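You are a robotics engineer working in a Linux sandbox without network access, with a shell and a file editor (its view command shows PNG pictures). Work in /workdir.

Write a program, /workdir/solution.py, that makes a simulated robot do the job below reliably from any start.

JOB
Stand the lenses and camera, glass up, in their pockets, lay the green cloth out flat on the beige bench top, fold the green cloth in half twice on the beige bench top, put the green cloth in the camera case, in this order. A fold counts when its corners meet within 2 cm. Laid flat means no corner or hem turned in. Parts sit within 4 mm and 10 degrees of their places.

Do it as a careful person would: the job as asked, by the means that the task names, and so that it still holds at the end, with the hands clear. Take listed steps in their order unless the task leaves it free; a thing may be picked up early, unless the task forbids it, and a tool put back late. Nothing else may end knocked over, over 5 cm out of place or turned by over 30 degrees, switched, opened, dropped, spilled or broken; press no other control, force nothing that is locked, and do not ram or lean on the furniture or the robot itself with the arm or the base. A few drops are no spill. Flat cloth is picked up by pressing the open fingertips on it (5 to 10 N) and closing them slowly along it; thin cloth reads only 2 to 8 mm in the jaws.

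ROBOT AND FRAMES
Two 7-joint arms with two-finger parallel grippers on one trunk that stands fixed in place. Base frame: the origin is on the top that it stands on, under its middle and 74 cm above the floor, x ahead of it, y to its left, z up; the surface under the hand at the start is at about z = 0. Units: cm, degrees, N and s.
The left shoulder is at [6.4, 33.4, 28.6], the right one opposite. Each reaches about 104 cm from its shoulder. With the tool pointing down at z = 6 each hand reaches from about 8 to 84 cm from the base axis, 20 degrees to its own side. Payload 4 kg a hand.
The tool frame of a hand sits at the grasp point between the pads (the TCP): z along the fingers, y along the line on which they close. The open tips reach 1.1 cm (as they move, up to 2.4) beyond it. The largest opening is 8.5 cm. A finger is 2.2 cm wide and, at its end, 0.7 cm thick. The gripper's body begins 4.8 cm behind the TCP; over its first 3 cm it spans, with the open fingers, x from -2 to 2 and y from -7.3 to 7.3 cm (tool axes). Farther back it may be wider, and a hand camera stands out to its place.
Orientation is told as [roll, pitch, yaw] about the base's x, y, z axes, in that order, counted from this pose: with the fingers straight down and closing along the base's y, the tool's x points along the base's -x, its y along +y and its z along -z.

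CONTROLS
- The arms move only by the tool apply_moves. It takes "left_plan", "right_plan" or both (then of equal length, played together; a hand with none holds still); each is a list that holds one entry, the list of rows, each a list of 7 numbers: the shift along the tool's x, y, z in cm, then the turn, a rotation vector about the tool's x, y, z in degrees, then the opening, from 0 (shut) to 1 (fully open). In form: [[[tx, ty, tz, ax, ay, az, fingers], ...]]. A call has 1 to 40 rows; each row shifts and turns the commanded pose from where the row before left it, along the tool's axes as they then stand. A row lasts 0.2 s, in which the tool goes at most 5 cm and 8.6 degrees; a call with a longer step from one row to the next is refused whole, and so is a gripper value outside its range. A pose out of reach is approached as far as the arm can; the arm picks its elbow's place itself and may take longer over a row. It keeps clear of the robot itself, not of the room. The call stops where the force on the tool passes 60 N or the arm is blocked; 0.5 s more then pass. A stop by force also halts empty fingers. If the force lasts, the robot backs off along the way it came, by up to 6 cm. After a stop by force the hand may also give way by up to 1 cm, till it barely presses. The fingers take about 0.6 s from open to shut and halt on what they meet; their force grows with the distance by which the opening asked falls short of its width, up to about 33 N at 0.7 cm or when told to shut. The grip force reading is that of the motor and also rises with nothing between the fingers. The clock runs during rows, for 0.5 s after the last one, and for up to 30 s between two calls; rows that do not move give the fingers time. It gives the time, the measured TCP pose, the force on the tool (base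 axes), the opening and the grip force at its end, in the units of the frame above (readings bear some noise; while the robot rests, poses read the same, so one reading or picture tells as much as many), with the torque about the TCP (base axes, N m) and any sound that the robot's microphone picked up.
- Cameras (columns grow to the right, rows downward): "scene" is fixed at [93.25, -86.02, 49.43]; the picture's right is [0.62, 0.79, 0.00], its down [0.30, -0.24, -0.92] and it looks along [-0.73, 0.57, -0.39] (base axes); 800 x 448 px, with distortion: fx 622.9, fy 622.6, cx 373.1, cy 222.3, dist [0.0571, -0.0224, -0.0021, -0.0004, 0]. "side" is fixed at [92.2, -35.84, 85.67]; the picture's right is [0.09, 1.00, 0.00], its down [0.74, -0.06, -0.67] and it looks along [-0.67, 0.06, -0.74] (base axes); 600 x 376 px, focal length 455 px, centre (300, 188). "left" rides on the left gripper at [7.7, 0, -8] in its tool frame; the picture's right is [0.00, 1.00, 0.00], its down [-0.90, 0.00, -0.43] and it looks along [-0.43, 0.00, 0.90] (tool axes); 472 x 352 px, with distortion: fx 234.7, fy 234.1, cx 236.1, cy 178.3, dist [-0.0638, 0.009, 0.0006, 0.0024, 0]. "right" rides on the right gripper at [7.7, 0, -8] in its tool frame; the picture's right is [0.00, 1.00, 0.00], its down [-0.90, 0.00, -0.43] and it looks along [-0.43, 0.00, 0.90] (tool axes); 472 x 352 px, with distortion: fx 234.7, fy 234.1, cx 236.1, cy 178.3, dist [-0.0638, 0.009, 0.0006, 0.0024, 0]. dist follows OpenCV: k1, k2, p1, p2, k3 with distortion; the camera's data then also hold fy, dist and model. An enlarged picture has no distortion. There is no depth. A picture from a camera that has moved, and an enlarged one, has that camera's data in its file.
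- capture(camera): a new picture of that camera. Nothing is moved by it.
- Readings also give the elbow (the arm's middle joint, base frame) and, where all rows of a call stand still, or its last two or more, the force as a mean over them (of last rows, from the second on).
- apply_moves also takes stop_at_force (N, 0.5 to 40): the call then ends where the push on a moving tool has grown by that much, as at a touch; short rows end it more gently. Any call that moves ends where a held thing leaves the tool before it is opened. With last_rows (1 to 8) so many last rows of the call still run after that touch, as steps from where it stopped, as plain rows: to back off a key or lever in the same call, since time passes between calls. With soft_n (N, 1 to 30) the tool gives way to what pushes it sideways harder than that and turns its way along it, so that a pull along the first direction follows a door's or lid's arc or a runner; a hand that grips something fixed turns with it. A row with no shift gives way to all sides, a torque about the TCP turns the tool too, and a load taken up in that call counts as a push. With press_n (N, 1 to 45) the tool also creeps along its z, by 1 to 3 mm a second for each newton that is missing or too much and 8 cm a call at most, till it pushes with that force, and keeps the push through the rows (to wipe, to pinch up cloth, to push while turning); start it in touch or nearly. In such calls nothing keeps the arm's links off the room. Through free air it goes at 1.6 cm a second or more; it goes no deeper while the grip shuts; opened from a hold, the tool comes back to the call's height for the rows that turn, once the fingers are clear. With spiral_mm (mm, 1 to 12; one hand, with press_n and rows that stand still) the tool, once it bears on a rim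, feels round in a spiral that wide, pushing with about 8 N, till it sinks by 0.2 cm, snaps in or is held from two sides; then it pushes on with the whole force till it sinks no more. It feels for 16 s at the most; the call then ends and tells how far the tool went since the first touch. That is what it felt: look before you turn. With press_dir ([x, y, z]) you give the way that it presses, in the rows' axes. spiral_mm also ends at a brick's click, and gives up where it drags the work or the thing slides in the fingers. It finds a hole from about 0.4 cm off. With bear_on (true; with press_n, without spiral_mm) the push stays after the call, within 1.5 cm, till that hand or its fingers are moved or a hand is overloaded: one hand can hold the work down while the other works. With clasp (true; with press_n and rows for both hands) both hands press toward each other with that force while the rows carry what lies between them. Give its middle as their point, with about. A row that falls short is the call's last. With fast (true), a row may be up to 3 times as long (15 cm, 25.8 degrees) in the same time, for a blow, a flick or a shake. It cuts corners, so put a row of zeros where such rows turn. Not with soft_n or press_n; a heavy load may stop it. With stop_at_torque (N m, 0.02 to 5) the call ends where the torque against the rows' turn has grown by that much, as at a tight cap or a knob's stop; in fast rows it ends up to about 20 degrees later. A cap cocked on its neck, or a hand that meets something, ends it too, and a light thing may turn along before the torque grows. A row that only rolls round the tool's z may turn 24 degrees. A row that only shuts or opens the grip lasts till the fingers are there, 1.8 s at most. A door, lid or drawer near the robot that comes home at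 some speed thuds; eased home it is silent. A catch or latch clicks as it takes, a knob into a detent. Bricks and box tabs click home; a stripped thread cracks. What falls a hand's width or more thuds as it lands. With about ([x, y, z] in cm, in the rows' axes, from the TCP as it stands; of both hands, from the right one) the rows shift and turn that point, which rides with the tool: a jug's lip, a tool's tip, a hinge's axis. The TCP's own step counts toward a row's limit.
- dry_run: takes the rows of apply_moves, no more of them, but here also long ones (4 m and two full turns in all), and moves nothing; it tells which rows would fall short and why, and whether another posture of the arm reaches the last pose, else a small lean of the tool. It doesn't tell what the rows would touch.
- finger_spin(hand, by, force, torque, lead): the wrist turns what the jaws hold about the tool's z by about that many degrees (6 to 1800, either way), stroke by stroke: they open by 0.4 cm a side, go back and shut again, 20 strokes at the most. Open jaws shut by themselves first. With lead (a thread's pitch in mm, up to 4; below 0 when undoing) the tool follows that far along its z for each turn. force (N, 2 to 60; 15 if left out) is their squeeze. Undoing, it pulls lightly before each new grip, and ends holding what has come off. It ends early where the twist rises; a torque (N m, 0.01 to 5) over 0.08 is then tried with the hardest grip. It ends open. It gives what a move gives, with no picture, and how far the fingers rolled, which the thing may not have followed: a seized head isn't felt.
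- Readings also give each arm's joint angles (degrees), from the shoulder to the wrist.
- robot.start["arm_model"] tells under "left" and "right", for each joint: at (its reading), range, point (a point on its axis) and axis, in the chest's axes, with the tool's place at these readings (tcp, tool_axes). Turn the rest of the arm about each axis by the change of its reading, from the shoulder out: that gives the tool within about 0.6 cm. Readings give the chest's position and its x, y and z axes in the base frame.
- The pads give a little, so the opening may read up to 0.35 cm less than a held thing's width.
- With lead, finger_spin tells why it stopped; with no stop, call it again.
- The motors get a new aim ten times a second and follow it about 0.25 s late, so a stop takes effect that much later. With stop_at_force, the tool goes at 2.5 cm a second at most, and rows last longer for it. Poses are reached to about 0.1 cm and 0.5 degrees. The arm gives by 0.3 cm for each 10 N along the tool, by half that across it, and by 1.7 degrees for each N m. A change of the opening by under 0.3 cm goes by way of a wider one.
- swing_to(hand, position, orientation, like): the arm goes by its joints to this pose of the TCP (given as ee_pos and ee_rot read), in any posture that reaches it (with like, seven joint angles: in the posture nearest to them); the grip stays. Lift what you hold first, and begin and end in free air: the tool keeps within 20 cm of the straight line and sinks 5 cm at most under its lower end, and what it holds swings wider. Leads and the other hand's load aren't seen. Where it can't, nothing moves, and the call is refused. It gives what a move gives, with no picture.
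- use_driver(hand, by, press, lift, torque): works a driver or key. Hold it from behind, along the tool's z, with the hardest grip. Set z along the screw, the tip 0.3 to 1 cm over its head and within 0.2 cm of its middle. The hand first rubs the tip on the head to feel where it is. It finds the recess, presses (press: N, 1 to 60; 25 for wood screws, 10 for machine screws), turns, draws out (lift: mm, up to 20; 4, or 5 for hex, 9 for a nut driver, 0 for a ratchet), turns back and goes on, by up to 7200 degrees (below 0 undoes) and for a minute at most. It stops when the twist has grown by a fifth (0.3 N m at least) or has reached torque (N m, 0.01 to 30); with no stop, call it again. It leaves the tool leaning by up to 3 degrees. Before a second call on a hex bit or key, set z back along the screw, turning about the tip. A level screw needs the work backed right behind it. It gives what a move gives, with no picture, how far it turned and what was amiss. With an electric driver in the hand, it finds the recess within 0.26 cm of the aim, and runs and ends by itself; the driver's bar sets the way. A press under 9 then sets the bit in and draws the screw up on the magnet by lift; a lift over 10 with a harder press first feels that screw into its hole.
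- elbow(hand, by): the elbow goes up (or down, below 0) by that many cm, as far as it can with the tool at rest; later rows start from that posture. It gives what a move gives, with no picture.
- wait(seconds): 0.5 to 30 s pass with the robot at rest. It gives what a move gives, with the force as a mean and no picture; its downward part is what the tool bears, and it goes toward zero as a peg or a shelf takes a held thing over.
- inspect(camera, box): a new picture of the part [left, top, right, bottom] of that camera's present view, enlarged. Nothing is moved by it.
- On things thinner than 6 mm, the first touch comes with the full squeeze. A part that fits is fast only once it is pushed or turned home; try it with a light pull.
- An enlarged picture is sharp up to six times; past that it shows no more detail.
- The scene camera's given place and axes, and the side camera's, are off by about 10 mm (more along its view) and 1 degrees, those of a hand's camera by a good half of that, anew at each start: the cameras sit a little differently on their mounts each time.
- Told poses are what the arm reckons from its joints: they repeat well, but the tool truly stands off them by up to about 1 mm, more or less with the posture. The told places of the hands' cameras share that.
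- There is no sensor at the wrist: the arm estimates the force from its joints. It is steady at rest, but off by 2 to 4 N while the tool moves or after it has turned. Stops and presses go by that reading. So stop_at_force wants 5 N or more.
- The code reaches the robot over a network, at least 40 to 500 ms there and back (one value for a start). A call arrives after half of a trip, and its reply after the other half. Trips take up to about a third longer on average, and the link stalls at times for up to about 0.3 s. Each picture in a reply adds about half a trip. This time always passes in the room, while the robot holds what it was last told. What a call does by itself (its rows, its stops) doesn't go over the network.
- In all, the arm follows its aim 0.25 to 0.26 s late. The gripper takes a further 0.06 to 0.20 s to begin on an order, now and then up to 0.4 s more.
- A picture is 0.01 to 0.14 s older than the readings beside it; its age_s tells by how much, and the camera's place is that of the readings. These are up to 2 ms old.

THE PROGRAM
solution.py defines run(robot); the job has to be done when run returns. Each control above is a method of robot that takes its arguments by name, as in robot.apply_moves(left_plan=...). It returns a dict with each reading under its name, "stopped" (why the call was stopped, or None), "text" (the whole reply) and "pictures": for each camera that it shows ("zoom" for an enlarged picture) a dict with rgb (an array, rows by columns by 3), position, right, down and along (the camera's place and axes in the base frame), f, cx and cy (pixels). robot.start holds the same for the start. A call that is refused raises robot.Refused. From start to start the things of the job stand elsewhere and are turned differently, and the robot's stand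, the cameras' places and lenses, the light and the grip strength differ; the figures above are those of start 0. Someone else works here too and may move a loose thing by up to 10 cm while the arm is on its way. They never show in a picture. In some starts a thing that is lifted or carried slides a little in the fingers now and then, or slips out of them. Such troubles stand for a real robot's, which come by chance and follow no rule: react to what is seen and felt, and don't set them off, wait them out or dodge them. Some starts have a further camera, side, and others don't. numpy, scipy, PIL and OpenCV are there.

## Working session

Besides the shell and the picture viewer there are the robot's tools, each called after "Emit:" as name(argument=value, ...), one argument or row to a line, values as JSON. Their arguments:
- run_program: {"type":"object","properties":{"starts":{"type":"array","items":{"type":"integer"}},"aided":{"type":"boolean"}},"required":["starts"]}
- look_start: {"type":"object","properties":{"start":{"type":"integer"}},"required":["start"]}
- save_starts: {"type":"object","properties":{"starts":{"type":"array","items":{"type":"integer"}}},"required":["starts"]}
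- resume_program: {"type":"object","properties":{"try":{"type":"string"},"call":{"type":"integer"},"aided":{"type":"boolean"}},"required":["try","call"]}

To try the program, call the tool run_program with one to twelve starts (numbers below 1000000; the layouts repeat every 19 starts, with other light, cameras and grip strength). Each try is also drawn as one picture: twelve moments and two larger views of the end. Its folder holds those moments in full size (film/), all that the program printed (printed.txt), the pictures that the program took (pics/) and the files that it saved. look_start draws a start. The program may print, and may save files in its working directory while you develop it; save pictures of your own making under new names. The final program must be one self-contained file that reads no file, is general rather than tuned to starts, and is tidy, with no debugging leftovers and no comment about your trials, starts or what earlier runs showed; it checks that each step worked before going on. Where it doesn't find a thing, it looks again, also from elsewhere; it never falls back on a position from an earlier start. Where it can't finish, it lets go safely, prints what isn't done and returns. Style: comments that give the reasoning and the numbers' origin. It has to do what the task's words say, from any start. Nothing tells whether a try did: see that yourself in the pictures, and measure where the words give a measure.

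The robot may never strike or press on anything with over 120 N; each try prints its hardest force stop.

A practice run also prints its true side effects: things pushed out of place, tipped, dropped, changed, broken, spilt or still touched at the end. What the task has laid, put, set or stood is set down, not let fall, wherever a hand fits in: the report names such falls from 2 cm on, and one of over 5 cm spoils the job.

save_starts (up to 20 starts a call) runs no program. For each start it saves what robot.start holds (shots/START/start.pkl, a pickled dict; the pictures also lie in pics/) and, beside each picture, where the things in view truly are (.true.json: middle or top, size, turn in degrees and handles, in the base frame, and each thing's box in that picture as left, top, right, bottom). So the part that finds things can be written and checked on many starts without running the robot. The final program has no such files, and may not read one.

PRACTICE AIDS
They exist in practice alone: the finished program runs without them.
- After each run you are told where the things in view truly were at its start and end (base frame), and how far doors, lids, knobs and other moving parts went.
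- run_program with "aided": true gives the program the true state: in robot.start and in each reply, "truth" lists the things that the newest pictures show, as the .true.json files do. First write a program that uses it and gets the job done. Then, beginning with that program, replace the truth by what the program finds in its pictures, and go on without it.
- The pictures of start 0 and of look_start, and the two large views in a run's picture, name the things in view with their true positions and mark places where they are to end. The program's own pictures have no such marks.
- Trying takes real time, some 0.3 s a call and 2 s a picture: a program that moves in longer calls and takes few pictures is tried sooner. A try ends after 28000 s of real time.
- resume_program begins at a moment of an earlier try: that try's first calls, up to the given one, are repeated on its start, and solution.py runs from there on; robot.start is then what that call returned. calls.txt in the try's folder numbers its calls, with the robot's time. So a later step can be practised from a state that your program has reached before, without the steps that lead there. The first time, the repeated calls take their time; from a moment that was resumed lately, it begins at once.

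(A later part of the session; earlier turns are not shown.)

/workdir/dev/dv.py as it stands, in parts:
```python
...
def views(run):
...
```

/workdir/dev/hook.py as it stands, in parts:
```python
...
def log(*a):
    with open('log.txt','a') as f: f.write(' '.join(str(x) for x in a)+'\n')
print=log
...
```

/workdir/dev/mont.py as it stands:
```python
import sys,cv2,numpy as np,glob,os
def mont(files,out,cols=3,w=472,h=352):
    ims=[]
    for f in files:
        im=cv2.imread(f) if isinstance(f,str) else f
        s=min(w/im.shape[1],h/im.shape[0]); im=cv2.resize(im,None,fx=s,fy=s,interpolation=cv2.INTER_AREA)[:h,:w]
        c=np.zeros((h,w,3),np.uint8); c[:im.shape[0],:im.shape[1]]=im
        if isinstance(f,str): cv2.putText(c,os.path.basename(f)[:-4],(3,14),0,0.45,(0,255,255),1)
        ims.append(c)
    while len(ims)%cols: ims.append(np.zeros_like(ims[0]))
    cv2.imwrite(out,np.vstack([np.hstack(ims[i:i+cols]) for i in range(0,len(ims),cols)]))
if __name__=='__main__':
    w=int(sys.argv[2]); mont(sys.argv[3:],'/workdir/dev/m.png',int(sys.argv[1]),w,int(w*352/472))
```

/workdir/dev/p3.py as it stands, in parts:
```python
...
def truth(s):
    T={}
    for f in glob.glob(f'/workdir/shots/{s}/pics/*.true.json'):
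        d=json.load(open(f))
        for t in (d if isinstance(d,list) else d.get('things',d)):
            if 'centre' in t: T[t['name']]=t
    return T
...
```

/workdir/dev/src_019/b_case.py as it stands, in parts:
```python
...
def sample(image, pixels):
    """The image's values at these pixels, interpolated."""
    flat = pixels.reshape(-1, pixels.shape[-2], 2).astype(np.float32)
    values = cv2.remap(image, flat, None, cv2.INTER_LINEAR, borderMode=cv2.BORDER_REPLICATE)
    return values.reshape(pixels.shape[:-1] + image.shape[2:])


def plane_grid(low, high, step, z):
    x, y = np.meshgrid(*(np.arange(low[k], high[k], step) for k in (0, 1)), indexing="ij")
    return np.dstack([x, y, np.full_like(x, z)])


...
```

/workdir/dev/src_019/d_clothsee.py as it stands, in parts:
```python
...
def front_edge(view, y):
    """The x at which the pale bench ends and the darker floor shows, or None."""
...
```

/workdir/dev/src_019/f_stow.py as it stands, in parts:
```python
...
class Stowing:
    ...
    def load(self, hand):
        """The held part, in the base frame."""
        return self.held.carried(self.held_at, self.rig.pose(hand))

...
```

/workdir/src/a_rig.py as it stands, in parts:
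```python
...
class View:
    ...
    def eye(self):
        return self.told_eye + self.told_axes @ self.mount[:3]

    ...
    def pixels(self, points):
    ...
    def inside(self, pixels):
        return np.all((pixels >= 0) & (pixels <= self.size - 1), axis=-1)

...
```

```bash
cd /workdir; cat src/d_clothsee.py src/e_scene.py src/i_main.py dev/hook.py dev/resbase.py; cat dev/mk.sh
```

```text
# ---------------------------------------------------------------- seeing the cloth

def greenness(view):
    """About 0 on bench, case and robot, 0.2 to 0.4 on the cloth; shadows don't change it."""
    red, green, blue = np.moveaxis((view.smooth - 6) / (view.bench_colour() - 6), 2, 0)
    return np.minimum((green - red) / (green + red), 3 * (green - blue) / (green + blue) + 0.08)


OUTLINE_STEP = 0.2
Tip = collections.namedtuple("Tip", "place inward angle")


def cloth_rim(view):
    """The pixels round the largest green patch, or None."""
    green = cv2.resize(greenness(view), None, fx=2, fy=2)
    mask = cv2.morphologyEx((green > 0.075).astype(np.uint8), cv2.MORPH_OPEN, np.ones((3, 3)))
    mask = cv2.morphologyEx(mask, cv2.MORPH_CLOSE, np.ones((5, 5)))  # the sheen on a crease is grey
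    count, labels = cv2.connectedComponents(mask)
    sure = np.bincount(labels[green > 0.18], minlength=count)
    sure[0] = 0
    if sure.max() < 600:
        return None
    rims, _ = cv2.findContours((labels == sure.argmax()).astype(np.uint8), cv2.RETR_EXTERNAL,
                               cv2.CHAIN_APPROX_NONE)
    return max(rims, key=len)[:, 0] / 2 - 0.25


class Outline:
    """The outline of the lying cloth, anticlockwise, in the base frame."""

    def __init__(self, view, rim, z=0.15):
        self.view = view
        self.cut_off = bool(rim.min() < 1 or np.any(rim > view.size - 2))
        points = ndimage.gaussian_filter1d(view.on_plane(rim, z), 1.2, axis=0, mode="wrap")
        moments = cv2.moments(points[:, :2].astype(np.float32))
        self.area = moments["m00"]
        self.middle = np.array([moments["m10"] / self.area, moments["m01"] / self.area, 0])
        if cv2.contourArea(points[:, :2].astype(np.float32), oriented=True) < 0:
            points = points[::-1]
        run = np.r_[0, np.cumsum(length(np.diff(points, axis=0)))]
        even = np.arange(0, run[-1], OUTLINE_STEP)
        self.points = np.c_[np.interp(even, run, points[:, 0]), np.interp(even, run, points[:, 1]),
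                            np.zeros(len(even))]

    def angles(self, arm):
        """The inner angle at each point between the chords of that length, and its bisector."""
        steps = int(arm / OUTLINE_STEP)
        ahead, back = (np.roll(self.points, k, axis=0) - self.points for k in (-steps, steps))
        first = np.degrees(np.arctan2(ahead[:, 1], ahead[:, 0]))
        angle = (np.degrees(np.arctan2(back[:, 1], back[:, 0])) - first) % 360
        return angle, first + angle / 2

    def tips(self, bluntest=140):
        """The points that stick out."""
        wide, inward = self.angles(4.0)
        angle = (wide + self.angles(1.2)[0]) / 2
        least = ndimage.minimum_filter1d(angle, int(4.0 / OUTLINE_STEP), mode="wrap")
        return [Tip(self.points[k], inward[k], angle[k])
                for k in np.flatnonzero((angle == least) & (angle < bluntest))]

    def beside(self, place, along=0.0):
        """The point that lies so far along the outline from the one nearest to a place."""
        k = (length(self.points - place).argmin() + round(along / OUTLINE_STEP)) % len(self.points)
        angle, inward = self.angles(2.0)
        return Tip(self.points[k], inward[k], angle[k])

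    def shift_in(self, view, spot):
        """How far a closer view has the outline round a spot shifted: by the arms' errors, a few
        mm. Raises Trouble if it shows something else there."""
        grid = plane_grid(spot[:2] - 8, spot[:2] + 8, 0.1, 0.15)
        pixels = view.pixels(grid)
        usable = view.inside(pixels) & (sample(cv2.dilate(view.fingers(), np.ones((9, 9))), pixels) == 0)
        green = sample(greenness(view), pixels) > 0.075
        before = np.zeros(np.add(green.shape, 20), np.uint8)
        cv2.fillPoly(before, [np.round(160 * (self.points - grid[0, 0] + 1)[:, 1::-1]).astype(np.int32)], 1, shift=4)
        wrong = 0.01 * cv2.matchTemplate(before.astype(np.float32), green.astype(np.float32), cv2.TM_SQDIFF,
                                         mask=usable.astype(np.float32))  # in cm2
        shifts = -plane_grid((-1, -1), (1.05, 1.05), 0.1, 0)
        best = np.unravel_index((wrong + 1.5 * length(shifts)).argmin(), wrong.shape)
        print("shift_in", shifts[best], wrong[best], 0.01 * usable.sum())
        if wrong[best] > 0.002 * usable.sum():
            raise Trouble("the cloth isn't where it was")
        return shifts[best]

    def corners(self):
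        """The four corners of a cloth that lies about square to the bench: near left, near right,
        far right, far left. Each is where its two hems would meet; also gives how far the cloth
        stays from that point, which is more than a few mm if the corner is turned in."""
        (_, _), _, slant = cv2.minAreaRect(self.points[:, :2].astype(np.float32))
        slant = (slant + 68) % 90 - 68
        stretch = np.arange(2.5 / OUTLINE_STEP, 9.0 / OUTLINE_STEP).astype(int)
        corners = []
        for diagonal in (135, 225, 315, 45):
            tip = np.argmax(self.points @ heading(slant + diagonal))
            normals, offsets = [], []
            for way in (-1, 1):
                hem = self.points[(tip + way * stretch) % len(self.points), :2]
                normals.append(np.linalg.svd(hem - hem.mean(axis=0))[2][1])
                offsets.append(normals[-1] @ hem.mean(axis=0))
            corners.append(at_height(np.linalg.lstsq(normals, offsets, rcond=None)[0], 0))
        corners = np.array(corners)
        return corners, length(corners[:, None] - self.points).min(axis=1)

    def waviness(self, corners):
        """How far the outline strays from the straight lines between these corners."""
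        polygon = corners[:, :2].astype(np.float32)
        return max(abs(cv2.pointPolygonTest(polygon, (x, y), True)) for x, y, _ in self.points[::3])


def front_edge(view, y):
    """The x at which the pale bench ends and the darker floor shows, or None."""
    grid = plane_grid((45, y - 25), (75, y + 25), 0.2, 0)
    pixels = view.pixels(grid)
    blue = np.log(sample(view.smooth, pixels)[..., 2])
    usable = view.inside(pixels) & (sample(ndimage.maximum_filter(greenness(view), 5), pixels) < 0.075)
    usable = usable[:-6] & usable[6:]
    drop = ((blue[:-6] - blue[6:]) * usable).sum(axis=1) / np.maximum(usable.sum(axis=1), 120)
    return grid[drop.argmax() + 3, 0, 0] if drop.max() > 0.2 else None


# ---------------------------------------------------------------- what stands where

class Relief:
    """The heights of everything on the bench, on a raster."""

    LOW, HIGH, STEP = np.array([-15.0, -100.0]), np.array([95.0, 100.0]), 0.2

    def __init__(self, case, parts):
        grid = plane_grid(self.LOW, self.HIGH, self.STEP, 0)
        self.heights = case.height(grid).astype(np.float32)
        for part in sorted(parts, key=lambda part: np.vstack(part.bodies())[:, 2].max()):
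            corners = np.vstack(part.bodies())
            cv2.fillConvexPoly(self.heights, cv2.convexHull(self.cells(corners)[:, ::-1].copy()),
                               corners[:, 2].max())
        self.wall_y = case.board.origin[1] + 63  # on the left, at the bench's end
        self.widened = {}

    def cells(self, points):
        cells = np.round((points[..., :2] - self.LOW) / self.STEP).astype(np.int32)
        return np.clip(cells, 0, np.array(self.heights.shape, np.int32) - 1)

    def room(self, points, margin):
        """How far the lowest of these points is above whatever stands within margin of it."""
        if margin not in self.widened:
            size = 2 * round(margin / self.STEP) + 1
            self.widened[margin] = cv2.dilate(self.heights,
                                              cv2.getStructuringElement(cv2.MORPH_ELLIPSE, (size, size)))
        return (points[:, 2] - self.widened[margin][tuple(self.cells(points).T)]).min()

    def cramped(self, points):
        """Whether any of these points comes near the wall, the trunk or an arm's column."""
        columns = np.array([np.zeros(3), *map(shoulder, HANDS)])
        return points[:, 1].max() > self.wall_y - 3 or length((points[:, None] - columns)[..., :2]).min() < 8


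def posed(points, pose):
    return pose[0] + points @ pose[1].T


def raised(pose, by):
    return pose[0] + by * UP, pose[1]


def low_way(hand, start, end, points, relief, spare):
    """Poses from start to above end, just so high that these points, which ride with the tool,
    pass spare cm over and beside everything. The way bends round the arm's own column."""
    poses = between(hand, start, end, np.linspace(0, 1, 41))
    spokes = np.array([at_height(p - WRIST * axes[:, 2] - shoulder(hand), 0) for p, axes in poses])
    lack = np.maximum(min(length(spokes[0]), length(spokes[-1]), 32) - length(spokes), 0)
    poses = [(p + push, axes) for (p, axes), push in zip(poses, lack[:, None] * unit(spokes))]
    needed = [pose[0][2] + spare - relief.room(posed(points, pose), spare) for pose in poses]
    level = max((z for z, (p, _) in zip(needed, poses) if z > p[2]), default=0)
    return [(at_height(p, max(p[2], z)), axes)
            for z, (p, axes) in zip([level] * 6 + needed[-1:], poses[::8] + poses[-1:])]


class Scene:
    """What is known of the bench, and the ways across it."""

    def __init__(self, rig):
        self.rig = rig
        self.case = None
        self.parts = {}

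    def relief(self, without=None):
        return Relief(self.case, [part for name, part in self.parts.items() if name != without])

    def travel(self, hand, pose, opening=FULL_OPENING, other_stays=False):
        """Takes the empty hand to a pose, or as far above it as clears everything by 1.6 cm. The other
        arm makes way if it has to and its fingers are open."""
        rig, other = self.rig, OTHER[hand]
        if length(rig.pose(hand)[0] - pose[0]) + length(turn_between(rig.pose(hand)[1], pose[1])) < 1:
            return
        points = np.vstack([hand_skin(opening), hand_skin(round(rig.width(hand), 1))])
        relief = self.relief()
        p, axes = rig.pose(hand)
        way = [(p, axes)]
        if axes[2, 0] > 0.5 and axes[:, 2] @ unit(at_height(p - shoulder(hand), 0)) > 0.6:
            # A wrist that is bent back comes forward the way it went.
            way += low_way(hand, way[0], easy_pose(hand, p, tool_axes(easy_yaw(hand, p))), points, relief, 1.6)
        way += low_way(hand, way[-1], pose, points, relief, 1.6)
        if rig.opening[other] > 0 and not other_stays:
            balls = arm_balls(other, *rig.pose(other), rig.width(other))
            if min(clearance(arm_balls(hand, *step, opening), balls) for step in way[2:]) < 2:
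                self.park(other, other_stays=True)
        rig.glide({hand: way[1:2] + [(*step, opening) for step in way[2:]]}, rest=1)
        rig.raise_elbow(hand)

    def park(self, hand, other_stays=False):
        """Takes a hand to its own side, out of the other's way and sight."""
        y = self.case.origin[1]
        p = np.array([33, max(y + 50, 40) if hand == "left" else min(y - 45, -35), 36.0])
        self.travel(hand, (p, tool_axes(easy_yaw(hand, p))), other_stays=other_stays)

    def look_at(self, hand, target, distance, slant=0.0, toward=0.0, twist=0.0, points=None):
        self.travel(hand, viewpoint(hand, target, distance, slant, toward, twist))
        return self.rig.look(hand, points)

    def get_bearings(self):
        """Unwinds the wrists, finds the case, and calibrates each hand's camera on its foam."""
        rig = self.rig
        rig.swing("right", np.array([40, -45, 40.0]), tool_axes(180))
        rig.swing("left", np.array([43, 12, 40.0]), tool_axes(180))
        self.case = self.search_case("left")
        for hand in ("right", "left"):
            self.park(OTHER[hand])
            for _ in range(3):
                if self.calibrate(hand):
                    break
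                self.case = self.search_case(hand)
            else:
                raise Trouble(f"the {hand} camera's pictures of the case don't agree")

    def search_case(self, hand):
        first = 12 if self.case is None else self.case.origin[1]
        for y in (first, first - 15, first + 15):
            self.rig.glide({hand: [easy_pose(hand, np.array([43, y, 37.6]), tool_axes(180))]}, rest=1)
            case = find_case(self.rig.look(hand))
            if case:
                return case
        raise Trouble("the case isn't to be seen")

    def calibrate(self, hand):
        rig, strip = self.rig, self.case.strip()
        outward = bearing(strip.mean(axis=0) - shoulder(hand))
        views, pad_views = [], []
        for way in ((25, 22, outward + 90, -70), (34, 0, 0, 0), (25, 22, outward - 90, 70)):
            self.travel(hand, viewpoint(hand, strip.mean(axis=0), *way), 4.0)
            views.append(rig.look(hand, strip))
            pad_views.append(rig.look(hand, posed(box_points([0, 0, 0.5], [1.2, 3.8, 2.0]), rig.pose(hand))))
        rig.mount[hand][:] = 0
        case, share = fit_case(views, [find_strip(view, self.case) for view in views],
                               mounts=[rig.mount[hand]], pad_views=pad_views)
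        print("calibrated", hand, case.pose, share, rig.mount[hand])
        if share < 0.6:
            rig.mount[hand][:] = 0
            return False
        self.case = case
        return True

    def seat(self, name):
        """The part as it stands in its pocket."""
        return Part(name, self.case.pocket(name) + SHAPES[name][1] / 2 * UP, self.case.axes)

    def seated(self, name):
        """Whether the part was last seen in its pocket, inside the job's 4 mm and 10 degrees."""
        part = self.parts.get(name)
        return part is not None and length(part.middle - self.seat(name).middle) < 0.35 and part.tilt < 8

    def follow_case(self, case):
        """Takes a new measure of the case; what sits in its pockets has gone along."""
        seated = list(filter(self.seated, SHAPES))
        case.board = self.case.board
        self.case = case
        self.parts.update({name: self.seat(name) for name in seated})

    def measure_case(self, hand):
        """Finds the case again from above, also if it was moved. The grip stays."""
        rig = self.rig
        for enough in (0.87, 0.8, 0.7):  # the long sides alone make up 0.77
            strip = self.case.strip()
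            self.travel(hand, viewpoint(hand, strip.mean(axis=0), 27, 15, 180), rig.opening[hand])
            view = rig.look(hand, strip)
            case, share = max((fit_case([view], [guess], self.parts.values())
                               for guess in (self.case, find_strip(view, self.case))), key=lambda fit: fit[1])
            print("case", case.pose, share)
            if share > enough:
                return self.follow_case(case)
            self.follow_case(self.search_case(hand))
        raise Trouble("the pockets aren't to be seen")

    def check_pockets(self, hand):
        """Measures the parts believed to be in their pockets, and forgets those that aren't there."""
        self.rig.move({hand: [(*raised(self.rig.pose(hand), 2), FULL_OPENING)]})
        self.measure_case(hand)
        for name in list(filter(self.seated, SHAPES)):
            seat = self.seat(name)
            view = self.rig.look(hand, box_points(seat.middle + UP, 3.0))
            # Held upright and at the seat's height, one that leans or stands high shows off to one side.
            self.parts[name], share = refit_part(
                seat, view, self.hiding(view, seat),
                lambda part: 10 * np.r_[part.middle[2] - seat.middle[2], 2 * part.axis[:2]],
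                all_round(0.15), (0.15, 0.12))
            print("pocket", name, self.parts[name].middle - seat.middle, self.parts[name].tilt, share)
            if share < 0.72 or not self.seated(name):
                del self.parts[name]

    def hiding(self, view, part):
        """A mask of where the fingers, nearer parts or a pocket's walls hide this part."""
        distance = length(part.middle - view.eye)
        mask = view.fingers() | view.cover(
            body for other in self.parts.values() for body in other.bodies()
            if other.name != part.name and length(other.middle - view.eye) < distance)
        if within(self.case.to_own(part.middle), *Case.FOAM):
            points = part.to_base(1.15 * skin(part.name, 0.3)[0])
            if points[:, 2].min() < Case.FOAM_Z - 1:
                mask |= 1 - view.cover([points[points[:, 2] > Case.FOAM_Z + 0.3]])
        return mask


# ---------------------------------------------------------------- the job

def attempt(step, times=2):
    """Runs a step, and again if it meets trouble. Tells whether it got through."""
    for _ in range(times):
        try:
            step()
            return True
        except Trouble as trouble:
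            print(f"Trouble: {trouble}.")
    return False


def run(robot):
    rig = Rig(robot)
    scene = Scene(rig)
    if not attempt(scene.get_bearings):
        print("Nothing is done: the case wasn't found.")
        return
    stowing, folding = Stowing(scene), Folding(scene)
    stowing.run()
    attempt(lambda: let_go(rig))
    if all(map(scene.seated, SHAPES)):
        folding.run()
        attempt(folding.put_down)
        attempt(lambda: scene.park("left"))
        attempt(lambda: scene.check_pockets("right"))
        stowing.run()  # in case a part has been knocked since
        attempt(lambda: let_go(rig))
    for hand in HANDS:
        attempt(lambda: scene.park(hand))
    undone = [f"standing the {name} in its pocket" for name in SHAPES if not scene.seated(name)]
    undone += ["laying the cloth flat", "the first fold", "the second fold", "putting the cloth in the case"][folding.stage:]
    print("Not done: " + "; ".join(undone) + "." if undone else "All done.")

# ---- dev instrumentation
import time as _t, pickle as _pk
np.set_printoptions(precision=2,suppress=True,linewidth=200)
_T0=_t.time(); _N=[0]; _TR={}; _V=[0]
def log(*a):
    with open('log.txt','a') as f: f.write(' '.join(str(x) for x in a)+'\n')
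print=log
_call=Rig.call
def _c(self,name,**k):
    try: r=_call(self,name,**k)
    except Trouble as e:
        log('   ! REFUSED',e); raise
    _N[0]+=1
    for t in r.get('truth',[]):
        if 'centre' in t: _TR[t['name']]=t
    if name not in('capture','inspect','dry_run'):
        hs=[h for h in HANDS if h+'_plan' in k or k.get('hand')==h]
        log('   #%d %.0fs/%.0f %s'%(_N[0],self.state['clock'],_t.time()-_T0,name[:5]),*['%s %s F%s w%.2f g%.0f el%s'%(h[0],np.round(self.pose(h)[0],2),np.round(self.force(h)),self.width(h),self.state[h+'_gripper_force'],np.round(self.state[h+'_elbow'])) for h in hs],(r['stopped'] or '')[:110],*[l for l in r['text'].split('\n') if not l.startswith(('left','right','clock','chest','stopped'))])
    return r
Rig.call=_c
_look=Rig.look
def _l(self,hand,points=None):
    v=_look(self,hand,points); _V[0]+=1; v.n=_V[0]
    pic=dict(next(iter(self.state['pictures'].values())))
    cv2.imwrite('v%03d.png'%v.n,pic.pop('rgb')[:,:,::-1])
    with open('views.pkl','ab') as f: _pk.dump(dict(n=v.n,pic=pic,hand=hand,pose={h:self.pose(h) for h in HANDS},width={h:self.width(h) for h in HANDS},mount=self.mount[hand].copy(),truth=dict(_TR),call=_N[0]),f)
    log('   view',v.n,hand,'#%d'%_N[0])
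    return v
Rig.look=_l
def snap(rig,cam='side'):
    if cam in rig.robot.start['pictures']: rig.call('capture',camera=cam)
def cl():
    t=_TR.get('green cloth')
    if t: log('CLOTH',t['own_corners'],t['top_z'],t['lies_open'],{k:v for k,v in t.items() if k not in('name','centre','corners','own_corners','top_z','lies_open')} or '')
    return t
_LAY={0: [27.1, -67.5], 1: [28.1, -77.1], 2: [24.6, -73.0], 3: [23.2, -37.6], 4: [26.1, -71.9], 5: [21.8, -78.6], 6: [28.1, -74.6], 7: [28.6, -42.7], 8: [22.5, -44.7], 9: [24.8, -38.3], 10: [24.9, -75.2], 11: [27.0, -72.6], 12: [28.9, -43.8], 13: [28.2, -78.8], 14: [22.5, -39.7], 15: [24.3, -77.2], 16: [18.4, -73.6], 17: [23.0, -74.4], 18: [18.5, -43.6]}
def layout():
    c=_TR['green cloth']['centre'][:2]
    return min(_LAY,key=lambda k:length(np.subtract(_LAY[k],c)))

class _R:
    def __init__(s,robot): s._r=robot; s.start=dict(robot.start); s.Refused=robot.Refused
    def __getattr__(s,n): return getattr(s._r,n)
_FIX={}; _Z=[0]
def zoom(rig,p,half=20,cam=None,tag=''):
    cam=cam or 'scene'
    if cam not in _FIX:
        try: _FIX[cam]=rig.call('capture',camera=cam)['pictures'][cam]
        except Trouble: _FIX[cam]=None
    c=_FIX[cam]
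    if c is None: return
    d=np.asarray(p,float)-c['position']; z=d@c['along']; u=c['f']*(d@c['right'])/z+c['cx']; v=c['f']*(d@c['down'])/z+c['cy']; h=half*c['f']/z
    H,W=c['rgb'].shape[:2]; u=np.clip(u,h,W-h); v=np.clip(v,.7*h,H-.7*h)
    r=rig.call('inspect',camera=cam,box=[int(u-h),int(v-.7*h),int(u+h),int(v+.7*h)])
    _Z[0]+=1; cv2.imwrite('z%02d_%s.png'%(_Z[0],tag),r['pictures']['zoom']['rgb'][:,:,::-1]); log('   zoom',_Z[0],tag); cl()
def resumed(robot):
    key=np.r_[robot.start['right_ee_pos'],robot.start['left_ee_pos']]
    for t in robot.start.get('truth',[]):
        if 'centre' in t: _TR[t['name']]=t
    cc=_TR['green cloth']['centre']
    e=min(_RES,key=lambda e:length(key-e[2])+length(np.subtract(cc,e[5])))
    log('RESUMED',e[0],e[1],length(key-e[2]),length(np.subtract(cc,e[5]))); cl()
    r=_R(robot); r.start['pictures']=dict(robot.start['pictures']); r.start['pictures']['left']=robot.capture(camera='left')['pictures']['left']; _N[0]=e[1]+1
    rig=Rig(r); scene=Scene(rig); scene.case=Case(*e[4])
    for h in HANDS: rig.mount[h][:]=e[3][h]
    v=rig.first_view['right']
    return e[0],rig,scene,Outline(v,cloth_rim(v))
_run=run
def run(robot):
    import traceback
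    try: go(robot)
    except SystemExit: pass
    except Exception: log('EXC',traceback.format_exc())
def report(f,name,stage):
    f.stage=stage; o=f.survey(); t=cl(); c,g=o.corners(); k=np.array(t['own_corners'])
    D=np.sort(length(k[:,None]-k),axis=1)
    log('SURVEY',name,'->',f.judge(o),'miss %.1f'%(D[:,1].max() if stage==FLAT else D.max()),'area %.0f'%o.area,'gaps',g,'sides',length(c-np.roll(c,-1,0)),'wav %.2f'%o.waviness(c),c[:,:2].round(1).tolist())
    return o
#!/bin/bash
# mk.sh "CY LAY" "CY LAY" [from-pattern]
export OMP_NUM_THREADS=1; cd /workdir/dev
(python3 mock.py $1 v >/tmp/m0.txt 2>&1) & (python3 mock.py $2 v >/tmp/m1.txt 2>&1); wait
for f in /tmp/m0.txt /tmp/m1.txt; do grep -v "^   #" $f | sed -E 's/^take.*\} /take /; s/np.float64//g; s/array//g' | cut -c1-200 | grep -v "^pinch\|^tail\|^apex\|^HELD\|^stret" | sed '/SURVEY pack/q' | sed -n "/${3:-SURVEY}/,\$p"; echo; done
```

```bash
cd /workdir; cat dev/mock.py; cat dev/sum.py; cat dev/u17.py; cat dev/dv.py
```

```text
# kinematic stand-in: checks that the cloth code runs, and its strain / clearance along every row
import sys,os; os.chdir('/tmp')
src=open('/workdir/solution.py').read(); exec(compile(src,'solution.py','exec'))
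import builtins; P=builtins.print
CY=float(sys.argv[1]); LAY=int(sys.argv[2]); layout=lambda:LAY
def log(*a):
    if str(a[0]).startswith(('EXC','Look','VARI','END','SURV','The','Not','All')) or len(sys.argv)>3: P(*a[:4] if a[0]=='SURVEY' else a)
print=log
class R:
    class Refused(Exception): pass
    def __init__(s):
        s.p={'left':(np.array([33,41,36.]),tool_axes(190)),'right':(np.array([33,-54,36.]),tool_axes(140))}; s.w={h:8.5 for h in HANDS}
        pic=dict(rgb=np.zeros((352,472,3),np.uint8),f=235,cx=236,cy=176); s.pics={'left':pic,'right':pic,'zoom':pic}; s.start=s.st(); s.n=0
    def st(s):
        d=dict(stopped=None,text='',clock=0,pictures=s.pics)
        for h in HANDS: d.update({h+'_ee_pos':s.p[h][0],h+'_ee_rot':Rotation.from_matrix(s.p[h][1]@DOWN).as_euler('xyz',degrees=True),h+'_width':max(s.w[h],.25),h+'_force':np.zeros(3),h+'_elbow':[0,0,99],h+'_gripper_force':30})
        return d
    def capture(s,**k): return s.st()
    inspect=capture
    def apply_moves(s,**k):
        n=len(next(v for a,v in k.items() if a.endswith('plan'))[0]); worst={h:0 for h in HANDS}; gap=99; room=99; s.n+=1; q={}
        for i in range(n):
            for h in HANDS:
                if h+'_plan' in k:
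                    r=np.array(k[h+'_plan'][0][i]); p,a=s.p[h]; assert length(r[:3])<=5 and length(r[3:6])<=8.6,r
                    s.p[h]=p+a@r[:3],a@turn(r[3:6],length(r[3:6])); s.w[h]=r[6]*8.5
                    if strain(h,*s.p[h])>worst[h]: worst[h]=strain(h,*s.p[h]); q[h]=(s.p[h][0].round(),np.round(posture(h,*s.p[h])) if worst[h]<9 else None)
                    room=min(room,REL.room(posed(hand_skin(round(s.w[h],1)),s.p[h]),0.2))
            gap=min(gap,clearance(*[arm_balls(h,*s.p[h],s.w[h]) for h in HANDS]))
        for h in HANDS:
            if h+'_plan' in k and s.w[h]==0 and abs(sum(r[5] for r in k[h+'_plan'][0]))>60: P('  roll',s.n,h,round(sum(r[5] for r in k[h+'_plan'][0])))
        if max(worst.values())>1.02 or gap<2 or room<-0.1:
            import traceback
            P('  !',s.n,[f.name for f in traceback.extract_stack()[3:-4]][-4:],{h:(round(w,2),*q[h]) for h,w in worst.items() if w>1.02},'gap %.1f room %.1f'%(gap,room))
        return s.st()
Rig.look=_look
def gb(self):
    global REL
    self.case=Case(36.5,CY,0); self.parts={n:self.seat(n) for n in SHAPES}; REL=self.relief()
Scene.get_bearings=gb; Scene.check_pockets=Scene.measure_case=lambda s,h:s.travel(h,viewpoint(h,s.case.strip().mean(0),27,15,180)); Stowing.run=lambda s:None
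front_edge=lambda *a:57.5
Outline.shift_in=lambda *a:np.zeros(3)
class FV:
    size=np.array([9999,9999])
    def on_plane(s,r,z): return np.c_[r-200,np.zeros(len(r))]
def poly(c):
    c=np.array(c,float)[:,:2]; return Outline(FV(),np.vstack([np.linspace(a,b,int(length(b-a)*10),endpoint=False) for a,b in zip(c,np.roll(c,-1,0))])+200)
S=dict(n=0,poly=[(15,CY-70),(30,CY-72),(40,CY-60),(22,CY-56)])
_rel=Fingers.release
def rel(self,hands,*a,**k):
    hands=list(hands); l,r=self.tip('left'),self.tip('right'); u=unit(at_height(r-l,0)); w=np.cross(UP,u); S['n']+=1; n=S['n']; m=(l+r)/2
    if len(hands)==1 and n>1: m=r; u=heading(-90); w=heading(0)
    W,D=(35.1,31) if n==2 else (35.1,35.1) if n<4 else (35.1,17.4) if n==4 else (17.4,17.2)
    S['poly']=[l,r,l+20*u+27*w] if n==1 else [m+a*W/2*u+(b*D-1.6)*w for a,b in ((-1,0),(1,0),(1,1),(-1,1))]
    _rel(self,hands,*a,**k)
Fingers.release=rel
_see=Folding.see; cloth_rim=lambda v:None
def see(self,hand,m,d):
    _see(self,hand,m,d)
    if hand=='left': t=self.fingers.tip('right'); return poly([t,t+(21,4,0),t+(27,12,0),t+(18,15,0)])
    return poly(S['poly'])
Folding.see=see
zoom=lambda *a,**k:None
cl=lambda:dict(own_corners=np.zeros((4,3)))
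Folding.ROUNDS=6
run(R())
import sys,re,glob
for d in sorted(glob.glob(f'/workdir/runs/{sys.argv[1]}_start*'),key=lambda d:int(d.split('start')[1])):
    s=d.split('start')[1]
    if len(sys.argv)>2 and s not in sys.argv[2:]: continue
    out=[]; op=''
    for l in open(d+'/log.txt'):
        if l.startswith('VARIANT'): out.append(l[8:].strip()+' ::')
        if l.startswith('CLOTH'): op=l.split(']]')[1].split()[1]
        if l.startswith('Looking'): out.append('!'+l[15:48].strip())
        if l.startswith(('tail','apex')): out.append(l[0]+re.search(r'angle=np.float64\((\d+)',l)[1])
        if l.startswith('stretched'): out.append('s%.0f'%float(l.split()[1]))
        if l.startswith('regrip'): out.append('^')
        if l.startswith('pinch'): w=l.split(); out.append(w[1][0].upper()+('' if float(w[3])>14 else '(%d)'%float(w[3])) if float(w[2])>0.04 else w[1][0])
        if l.startswith('SURVEY'): w=l.split(); out.append(f'[{w[1][:4]}>{w[3]} {op}'+(' m'+w[5] if w[1] in('halve','quarter','pack','shift') else '')+']')
        if l.startswith(('EXC','END')): out.append(l[:12].strip())
    print(s,' '.join(out))
# the views after a log key
from dv import *
import re
key,a,b=sys.argv[1],int(sys.argv[2]),int(sys.argv[3]); ims=[]
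for s in sys.argv[5:]:
    d=f'/workdir/runs/{sys.argv[4]}_start{s}'
    for l in open(d+'/log.txt'):
        m=re.match(r'\s+view (\d+)',l)
        if m: n=int(m[1])
        if l.startswith(key):
            for k in range(a,b+1):
                im=cv2.imread(d+'/v%03d.png'%(n+k))
                if im is None: im=np.zeros((30,40,3),np.uint8)
                im=cv2.resize(im,(390,290),interpolation=cv2.INTER_AREA); cv2.putText(im,s,(5,20),0,.7,(0,0,255),2); ims.append(im)
c=b-a+1; c=c if c>2 else 4
mont(ims,'/workdir/dev/m.png',c,390,290)
import sys,pickle,glob,os
sys.path.insert(0,'/workdir/dev')
for f in sorted(glob.glob('/workdir/src/*.py')): exec(compile(open(f).read(),f,'exec'))
from mont import mont
np.set_printoptions(precision=2,suppress=True,linewidth=200)
def views(run):
    run=glob.glob('/workdir/runs/'+run)[0]; out={}; M={h:np.zeros(6) for h in HANDS}
    with open(run+'/views.pkl','rb') as f:
        while 1:
            try: d=pickle.load(f)
            except EOFError: break
            d['pic']['rgb']=cv2.imread(run+'/v%03d.png'%d['n'])[:,:,::-1]
            M[d['hand']][:]=d['mount']
            v=View(d['pic'],M[d['hand']],d['pose'][d['hand']],d['width'][d['hand']]); v.d=d; v.n=d['n']; v.truth=d['truth']; out[d['n']]=v
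    return out
S6=(3,4,6,7,8,9,10,13,15,16,17,18)
def cal6(s):
    V=views(f'006_start{s}'); cy=V[10].truth['camera case']['centre'][1]
    for ns,pv in (((18,19,21),20),((10,11,13),12)):
        vs=[V[n] for n in ns]; c,e=fit_case(vs,[find_strip(v,Case(36.5,cy,0)) for v in vs],[V[pv].mount],[V[pv]])
    return V,c,e
def ortho(v,c,half,s=10,z=0,img=None):
    X,Y=np.meshgrid(np.arange(-half,half,1/s)+c[0],np.arange(-half,half,1/s)+c[1],indexing='ij')
    uv=v.pixels(np.dstack([X,Y,X*0+z])).astype(np.float32)
    return cv2.remap(v.rgb[:,:,::-1] if img is None else img,uv[...,0],uv[...,1],cv2.INTER_LINEAR)
def dots(im,uv,col=(0,0,255),k=1,r=1):
    for q in np.reshape(uv,(-1,2)):
        if np.all(np.abs(q)<3000): cv2.circle(im,tuple(np.round(((q+.5)*k-.5)*16).astype(int).tolist()),int(16*r),col,-1,cv2.LINE_AA,4)
```

```bash
cd /workdir/dev; cat > e1.py <<'E'
from dv import *
import re
for s in range(86,98):
    V=views(f'020_start{s}'); out=[]
    for n,v in V.items():
        if v.d['hand']=='right' and v.rgb.shape[1]==472 and v.dist.any() and v.eye[2]>22 and n>13:
            e=front_edge(v,-42)
            if e: out.append('%.1f(%.0f,%.0f)'%(e,v.eye[0],v.eye[2]))
    t=[ (k,x['centre'],x.get('size'),x.get('turn')) for k,x in v.truth.items() if 'bench' in k]
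    print(s,t,' '.join(out[:10]))
P=[]
for f in glob.glob('/workdir/runs/0[12]*/log.txt'):
    for l in open(f):
        if l.startswith('CLOTH'):
            k=np.array(eval(l[6:l.index(']]')+2]))
            if k[:,2].max()<3: P+=[tuple(p) for p in k if p[0]>56.3]
for p in sorted(set(P)): print(p,end=' ')
E
OMP_NUM_THREADS=1 python3 e1.py | sed 's/np.float64//g'; ls /workdir/shots | head -3; grep -h -A12 '"beige bench' /workdir/shots/0/pics/*scene*.true.json | tr -d '\n ' | head -c 600
```

```text
86 [] 57.4(50,44) 57.6(47,37) 57.4(49,44) 57.4(49,44) 57.4(50,46)
87 [] 57.2(50,43) 57.6(47,37) 57.0(49,44) 57.2(49,44) 57.0(42,29)
88 [] 57.2(50,44) 57.2(48,38) 57.2(50,45) 57.2(50,45) 57.2(43,30)
89 [] 57.2(50,44) 57.8(47,37) 57.2(48,45) 57.2(49,45) 57.4(46,45)
90 [] 57.4(50,44) 57.6(48,37) 57.4(50,45) 57.6(50,45) 57.6(44,30)
91 [] 57.6(49,43) 57.8(47,37) 57.8(49,44) 57.6(49,45) 57.2(49,44) 57.2(46,44) 57.8(41,29) 51.8(38,29)
92 [] 57.4(50,44) 57.2(47,38) 57.2(49,46) 57.2(49,45) 57.8(42,31)
93 [] 57.6(50,43) 57.6(52,44) 57.4(48,37) 57.4(50,44)
94 [] 57.4(50,44) 57.4(48,38) 57.4(50,45) 57.4(48,37) 57.4(50,45) 57.8(44,30)
95 [] 57.4(51,45) 57.8(48,39) 57.2(50,46) 57.8(43,31) 57.2(42,31)
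96 [] 57.2(50,45) 57.0(28,48) 57.6(48,39) 57.2(50,46) 57.2(50,46) 57.2(50,46) 57.0(46,39) 57.0(43,31) 57.0(39,31)
97 [] 57.4(50,45) 57.4(48,38) 57.4(50,46) 57.4(50,46) 57.2(50,45) 57.6(44,31) 57.2(39,31)
((56.4), (-59.2), (0.1)) ((56.4), (-55.1), (0.9)) ((56.4), (-48.7), (1.4)) ((56.4), (-32.5), (0.1)) ((56.4), (-20.3), (0.3)) ((56.4), (-18.8), (0.5)) ((56.5), (-51.9), (0.1)) ((56.5), (-50.3), (0.1)) ((56.5), (-38.2), (0.5)) ((56.5), (-37.3), (0.1)) ((56.5), (-26.8), (0.1)) ((56.6), (-59.7), (0.1)) ((56.6), (-59.0), (0.1)) ((56.6), (-50.1), (0.2)) ((56.6), (-38.1), (0.5)) ((56.6), (-26.6), (0.1)) ((56.6), (-25.7), (0.1)) ((56.6), (-20.0), (0.1)) ((56.7), (-49.5), (1.1)) ((56.7), (-37.5), (0.7)) ((56.7), (-22.9), (0.4)) ((56.8), (-25.2), (0.1)) ((56.8), (-25.0), (0.5)) ((56.8), (-23.7), (0.1)) ((56.9), (-56.1), (0.2)) ((56.9), (-36.7), (0.1)) ((56.9), (-26.1), (0.1)) ((57.0), (-25.9), (0.3)) ((57.0), (-18.2), (0.1)) ((57.1), (-37.5), (0.5)) ((57.2), (-57.1), (0.1)) ((57.2), (-30.7), (0.1)) ((57.2), (-30.6), (0.1)) ((57.3), (-27.8), (0.2)) ((57.4), (-32.2), (0.2)) ((57.6), (-22.3), (0.0)) ((57.8), (-27.9), (0.1)) ((57.9), (-32.4), (0.0)) ((57.9), (-4.8), (-10.3)) ((58.0), (-28.0), (0.4)) ((58.0), (-27.9), (0.3)) ((58.2), (-29.1), (0.1)) ((58.2), (-23.2), (1.1)) ((58.4), (-60.8), (-10.9)) ((58.4), (-50.0), (-20.0)) ((58.5), (-24.9), (-4.1)) ((58.5), (-18.1), (0.1)) ((58.7), (-40.3), (-73.0)) ((58.9), (-32.4), (-1.7)) ((58.9), (-22.7), (0.5)) ((58.9), (-22.7), (0.6)) ((59.1), (-21.3), (-0.3)) ((59.3), (-32.0), (-1.3)) ((59.8), (-40.4), (2.7)) ((59.8), (-26.8), (0.2)) ((60.0), (-31.1), (-10.7)) ((60.1), (-32.2), (-0.5)) ((60.3), (-13.8), (-16.9)) ((60.8), (-54.7), (2.5)) ((60.8), (-39.6), (2.8)) ((61.1), (-40.5), (2.9)) ((61.3), (-26.2), (-4.7)) ((61.5), (-39.5), (2.1)) ((61.8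), (-39.5), (2.1)) ((61.8), (-7.7), (-73.9)) ((61.9), (-39.6), (2.3)) ((61.9), (-39.5), (0.5)) ((61.9), (-33.4), (2.2)) ((62.0), (-39.9), (0.4)) ((62.0), (-39.9), (1.9)) ((62.0), (-20.7), (1.2)) ((62.1), (-40.5), (1.7)) ((62.1), (-37.3), (-0.1)) ((62.3), (-21.6), (0.9)) ((62.3), (-19.1), (-6.1)) ((62.4), (-56.0), (2.6)) ((62.4), (-55.0), (2.6)) ((62.5), (-55.2), (2.4)) ((62.5), (-32.7), (2.6)) ((62.6), (-40.9), (2.1)) ((62.8), (-41.0), (2.8)) ((62.8), (-40.0), (2.6)) ((62.8), (-32.3), (0.5)) ((63.0), (-41.1), (2.3)) ((63.0), (-39.2), (2.5)) ((63.0), (-38.1), (1.4)) ((63.3), (-40.2), (1.5)) ((63.3), (-33.1), (2.1)) ((63.5), (-20.0), (2.4)) ((63.6), (-20.0), (2.6)) ((64.0), (-40.3), (2.0)) ((64.2), (-39.9), (0.3)) ((65.4), (-37.1), (-73.9)) ((87.8), (-35.6), (-73.6)) 0
1
10
{"time_s":0.0,"things":[{"name":"silverlens","centre":[45.5,8.2,2.8],"size":[3.6,3.6,3.8],"yaw":-157.0,"tilt":0,"foot_top_z":[0.9,4.7],"box":[633,232,660,261]},{"name":"blacklens","centre":[30.3,17.3,2.7],"size":[2.9,2.9,5.4],"yaw":-10.0,"tilt":0,"foot_top_z":[0.0,5.4],"box":[588,193,608,225]},{"name":"goldlens","centre":[51.9,5.3,3.0],"size":[2.3,2.3,4.2],"yaw":37.0,"tilt":0,"foot_top_z":[0.9,5.1],"box":[665,249,686,279]},{"name":"bluecamera","centre":[50.6,14.5,2.0],"size":[3.0,4.2,4.0],"yaw":2.0,"tilt":0,"foot_top_z":[0.0,4.0],"box":[681,237,712,266]},{"name":"greencloth","centre":[27.1,-67
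```

```bash
cd /workdir/dev; cat > e2.py <<'E'
from dv import *
ims=[]
for s in (86,87,90,91,94,96):
    V=views(f'020_start{s}'); k=0
    for n,v in V.items():
        if v.d['hand']=='right' and v.rgb.shape[1]==472 and v.dist.any() and v.eye[2]>22 and n>13 and front_edge(v,-42):
            if k==0 or v.eye[2]<33:
                row=[]
                for y in (-66,-58,-50,-42,-34,-26,-18,-10):
                    g=plane_grid((54,y-3),(61,y+3),0.1,0); px=v.pixels(g)
                    if not v.inside(px).all(): row.append(' -- '); continue
                    b=np.median(sample(v.smooth,px)[...,2],axis=1); d=b[:-4]-b[4:]; row.append('%.1f'%g[d.argmax()+2,0,0])
                print(s,n,v.eye.round(),*row)
                if k and len(ims)<6 and (not ims or last!=s): ims.append(v.rgb[:,:,::-1].copy()); last=s
            k+=1
mont(ims,'/workdir/dev/m.png',3,472,352)
E
OMP_NUM_THREADS=1 python3 e2.py; python3 - <<'E'
import json,glob
for f in sorted(glob.glob('/workdir/shots/*/pics/*scene*.true.json'))[:8]:
    print([ (t['name'],{k:v for k,v in t.items() if k not in('name','box')}) for t in json.load(open(f))['things'] if 'bench' in t['name']])
E
```

```text
86 14 [ 50. -44.  44.] 57.3 57.4 57.4 57.4 57.4 57.4 57.5 57.5
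87 14 [ 50. -44.  43.] 57.2 57.2 57.3 57.3 57.3 57.4 57.4 57.4
87 33 [ 42. -32.  29.]  --   --   --   --   --   --   --   -- 
90 14 [ 50. -38.  44.] 60.2 57.5 57.4 57.4 57.4 57.5 57.5 57.4
90 32 [ 44. -25.  30.]  --   --  57.5 57.5 57.5 57.5 57.5 57.5
91 14 [ 49. -44.  43.] 57.4 57.5 57.5 57.5 57.5 57.5 57.5 57.6
91 37 [ 41. -32.  29.]  --   --   --   --   --   --   --   -- 
91 42 [38. -9. 29.]  --   --   --   --   --   --   --   -- 
94 14 [ 50. -38.  44.] 58.0 57.5 57.5 57.5 57.5 57.5 57.5 57.5
94 37 [ 44. -25.  30.]  --   --  57.5 57.5 57.5 57.5 57.5 57.6
96 14 [ 50. -45.  45.] 57.3 57.3 57.3 57.3 57.3 57.3 57.3 57.3
96 37 [ 43. -32.  31.]  --  57.3 57.3 57.3 57.3 57.3 57.3 57.3
96 42 [39. -9. 31.]  --   --   --   --   --   --   --   -- 
[('beige bench top', {'top': [16.5, -19.5, 0.0], 'size': [144.0, 80.0], 'yaw': 90.0})]
[('beige bench top', {'top': [16.5, -19.5, 0.0], 'size': [144.0, 80.0], 'yaw': 90.0})]
[('beige bench top', {'top': [16.5, -19.5, 0.0], 'size': [144.0, 80.0], 'yaw': 90.0})]
[('beige bench top', {'top': [16.5, -19.5, 0.0], 'size': [144.0, 80.0], 'yaw': 90.0})]
[('beige bench top', {'top': [16.5, 10.5, 0.0], 'size': [144.0, 80.0], 'yaw': 90.0})]
[('beige bench top', {'top': [16.5, -19.5, 0.0], 'size': [144.0, 80.0], 'yaw': 90.0})]
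[('beige bench top', {'top': [16.5, 10.5, 0.0], 'size': [144.0, 80.0], 'yaw': 90.0})]
[('beige bench top', {'top': [16.5, -19.5, 0.0], 'size': [144.0, 80.0], 'yaw': 90.0})]
```

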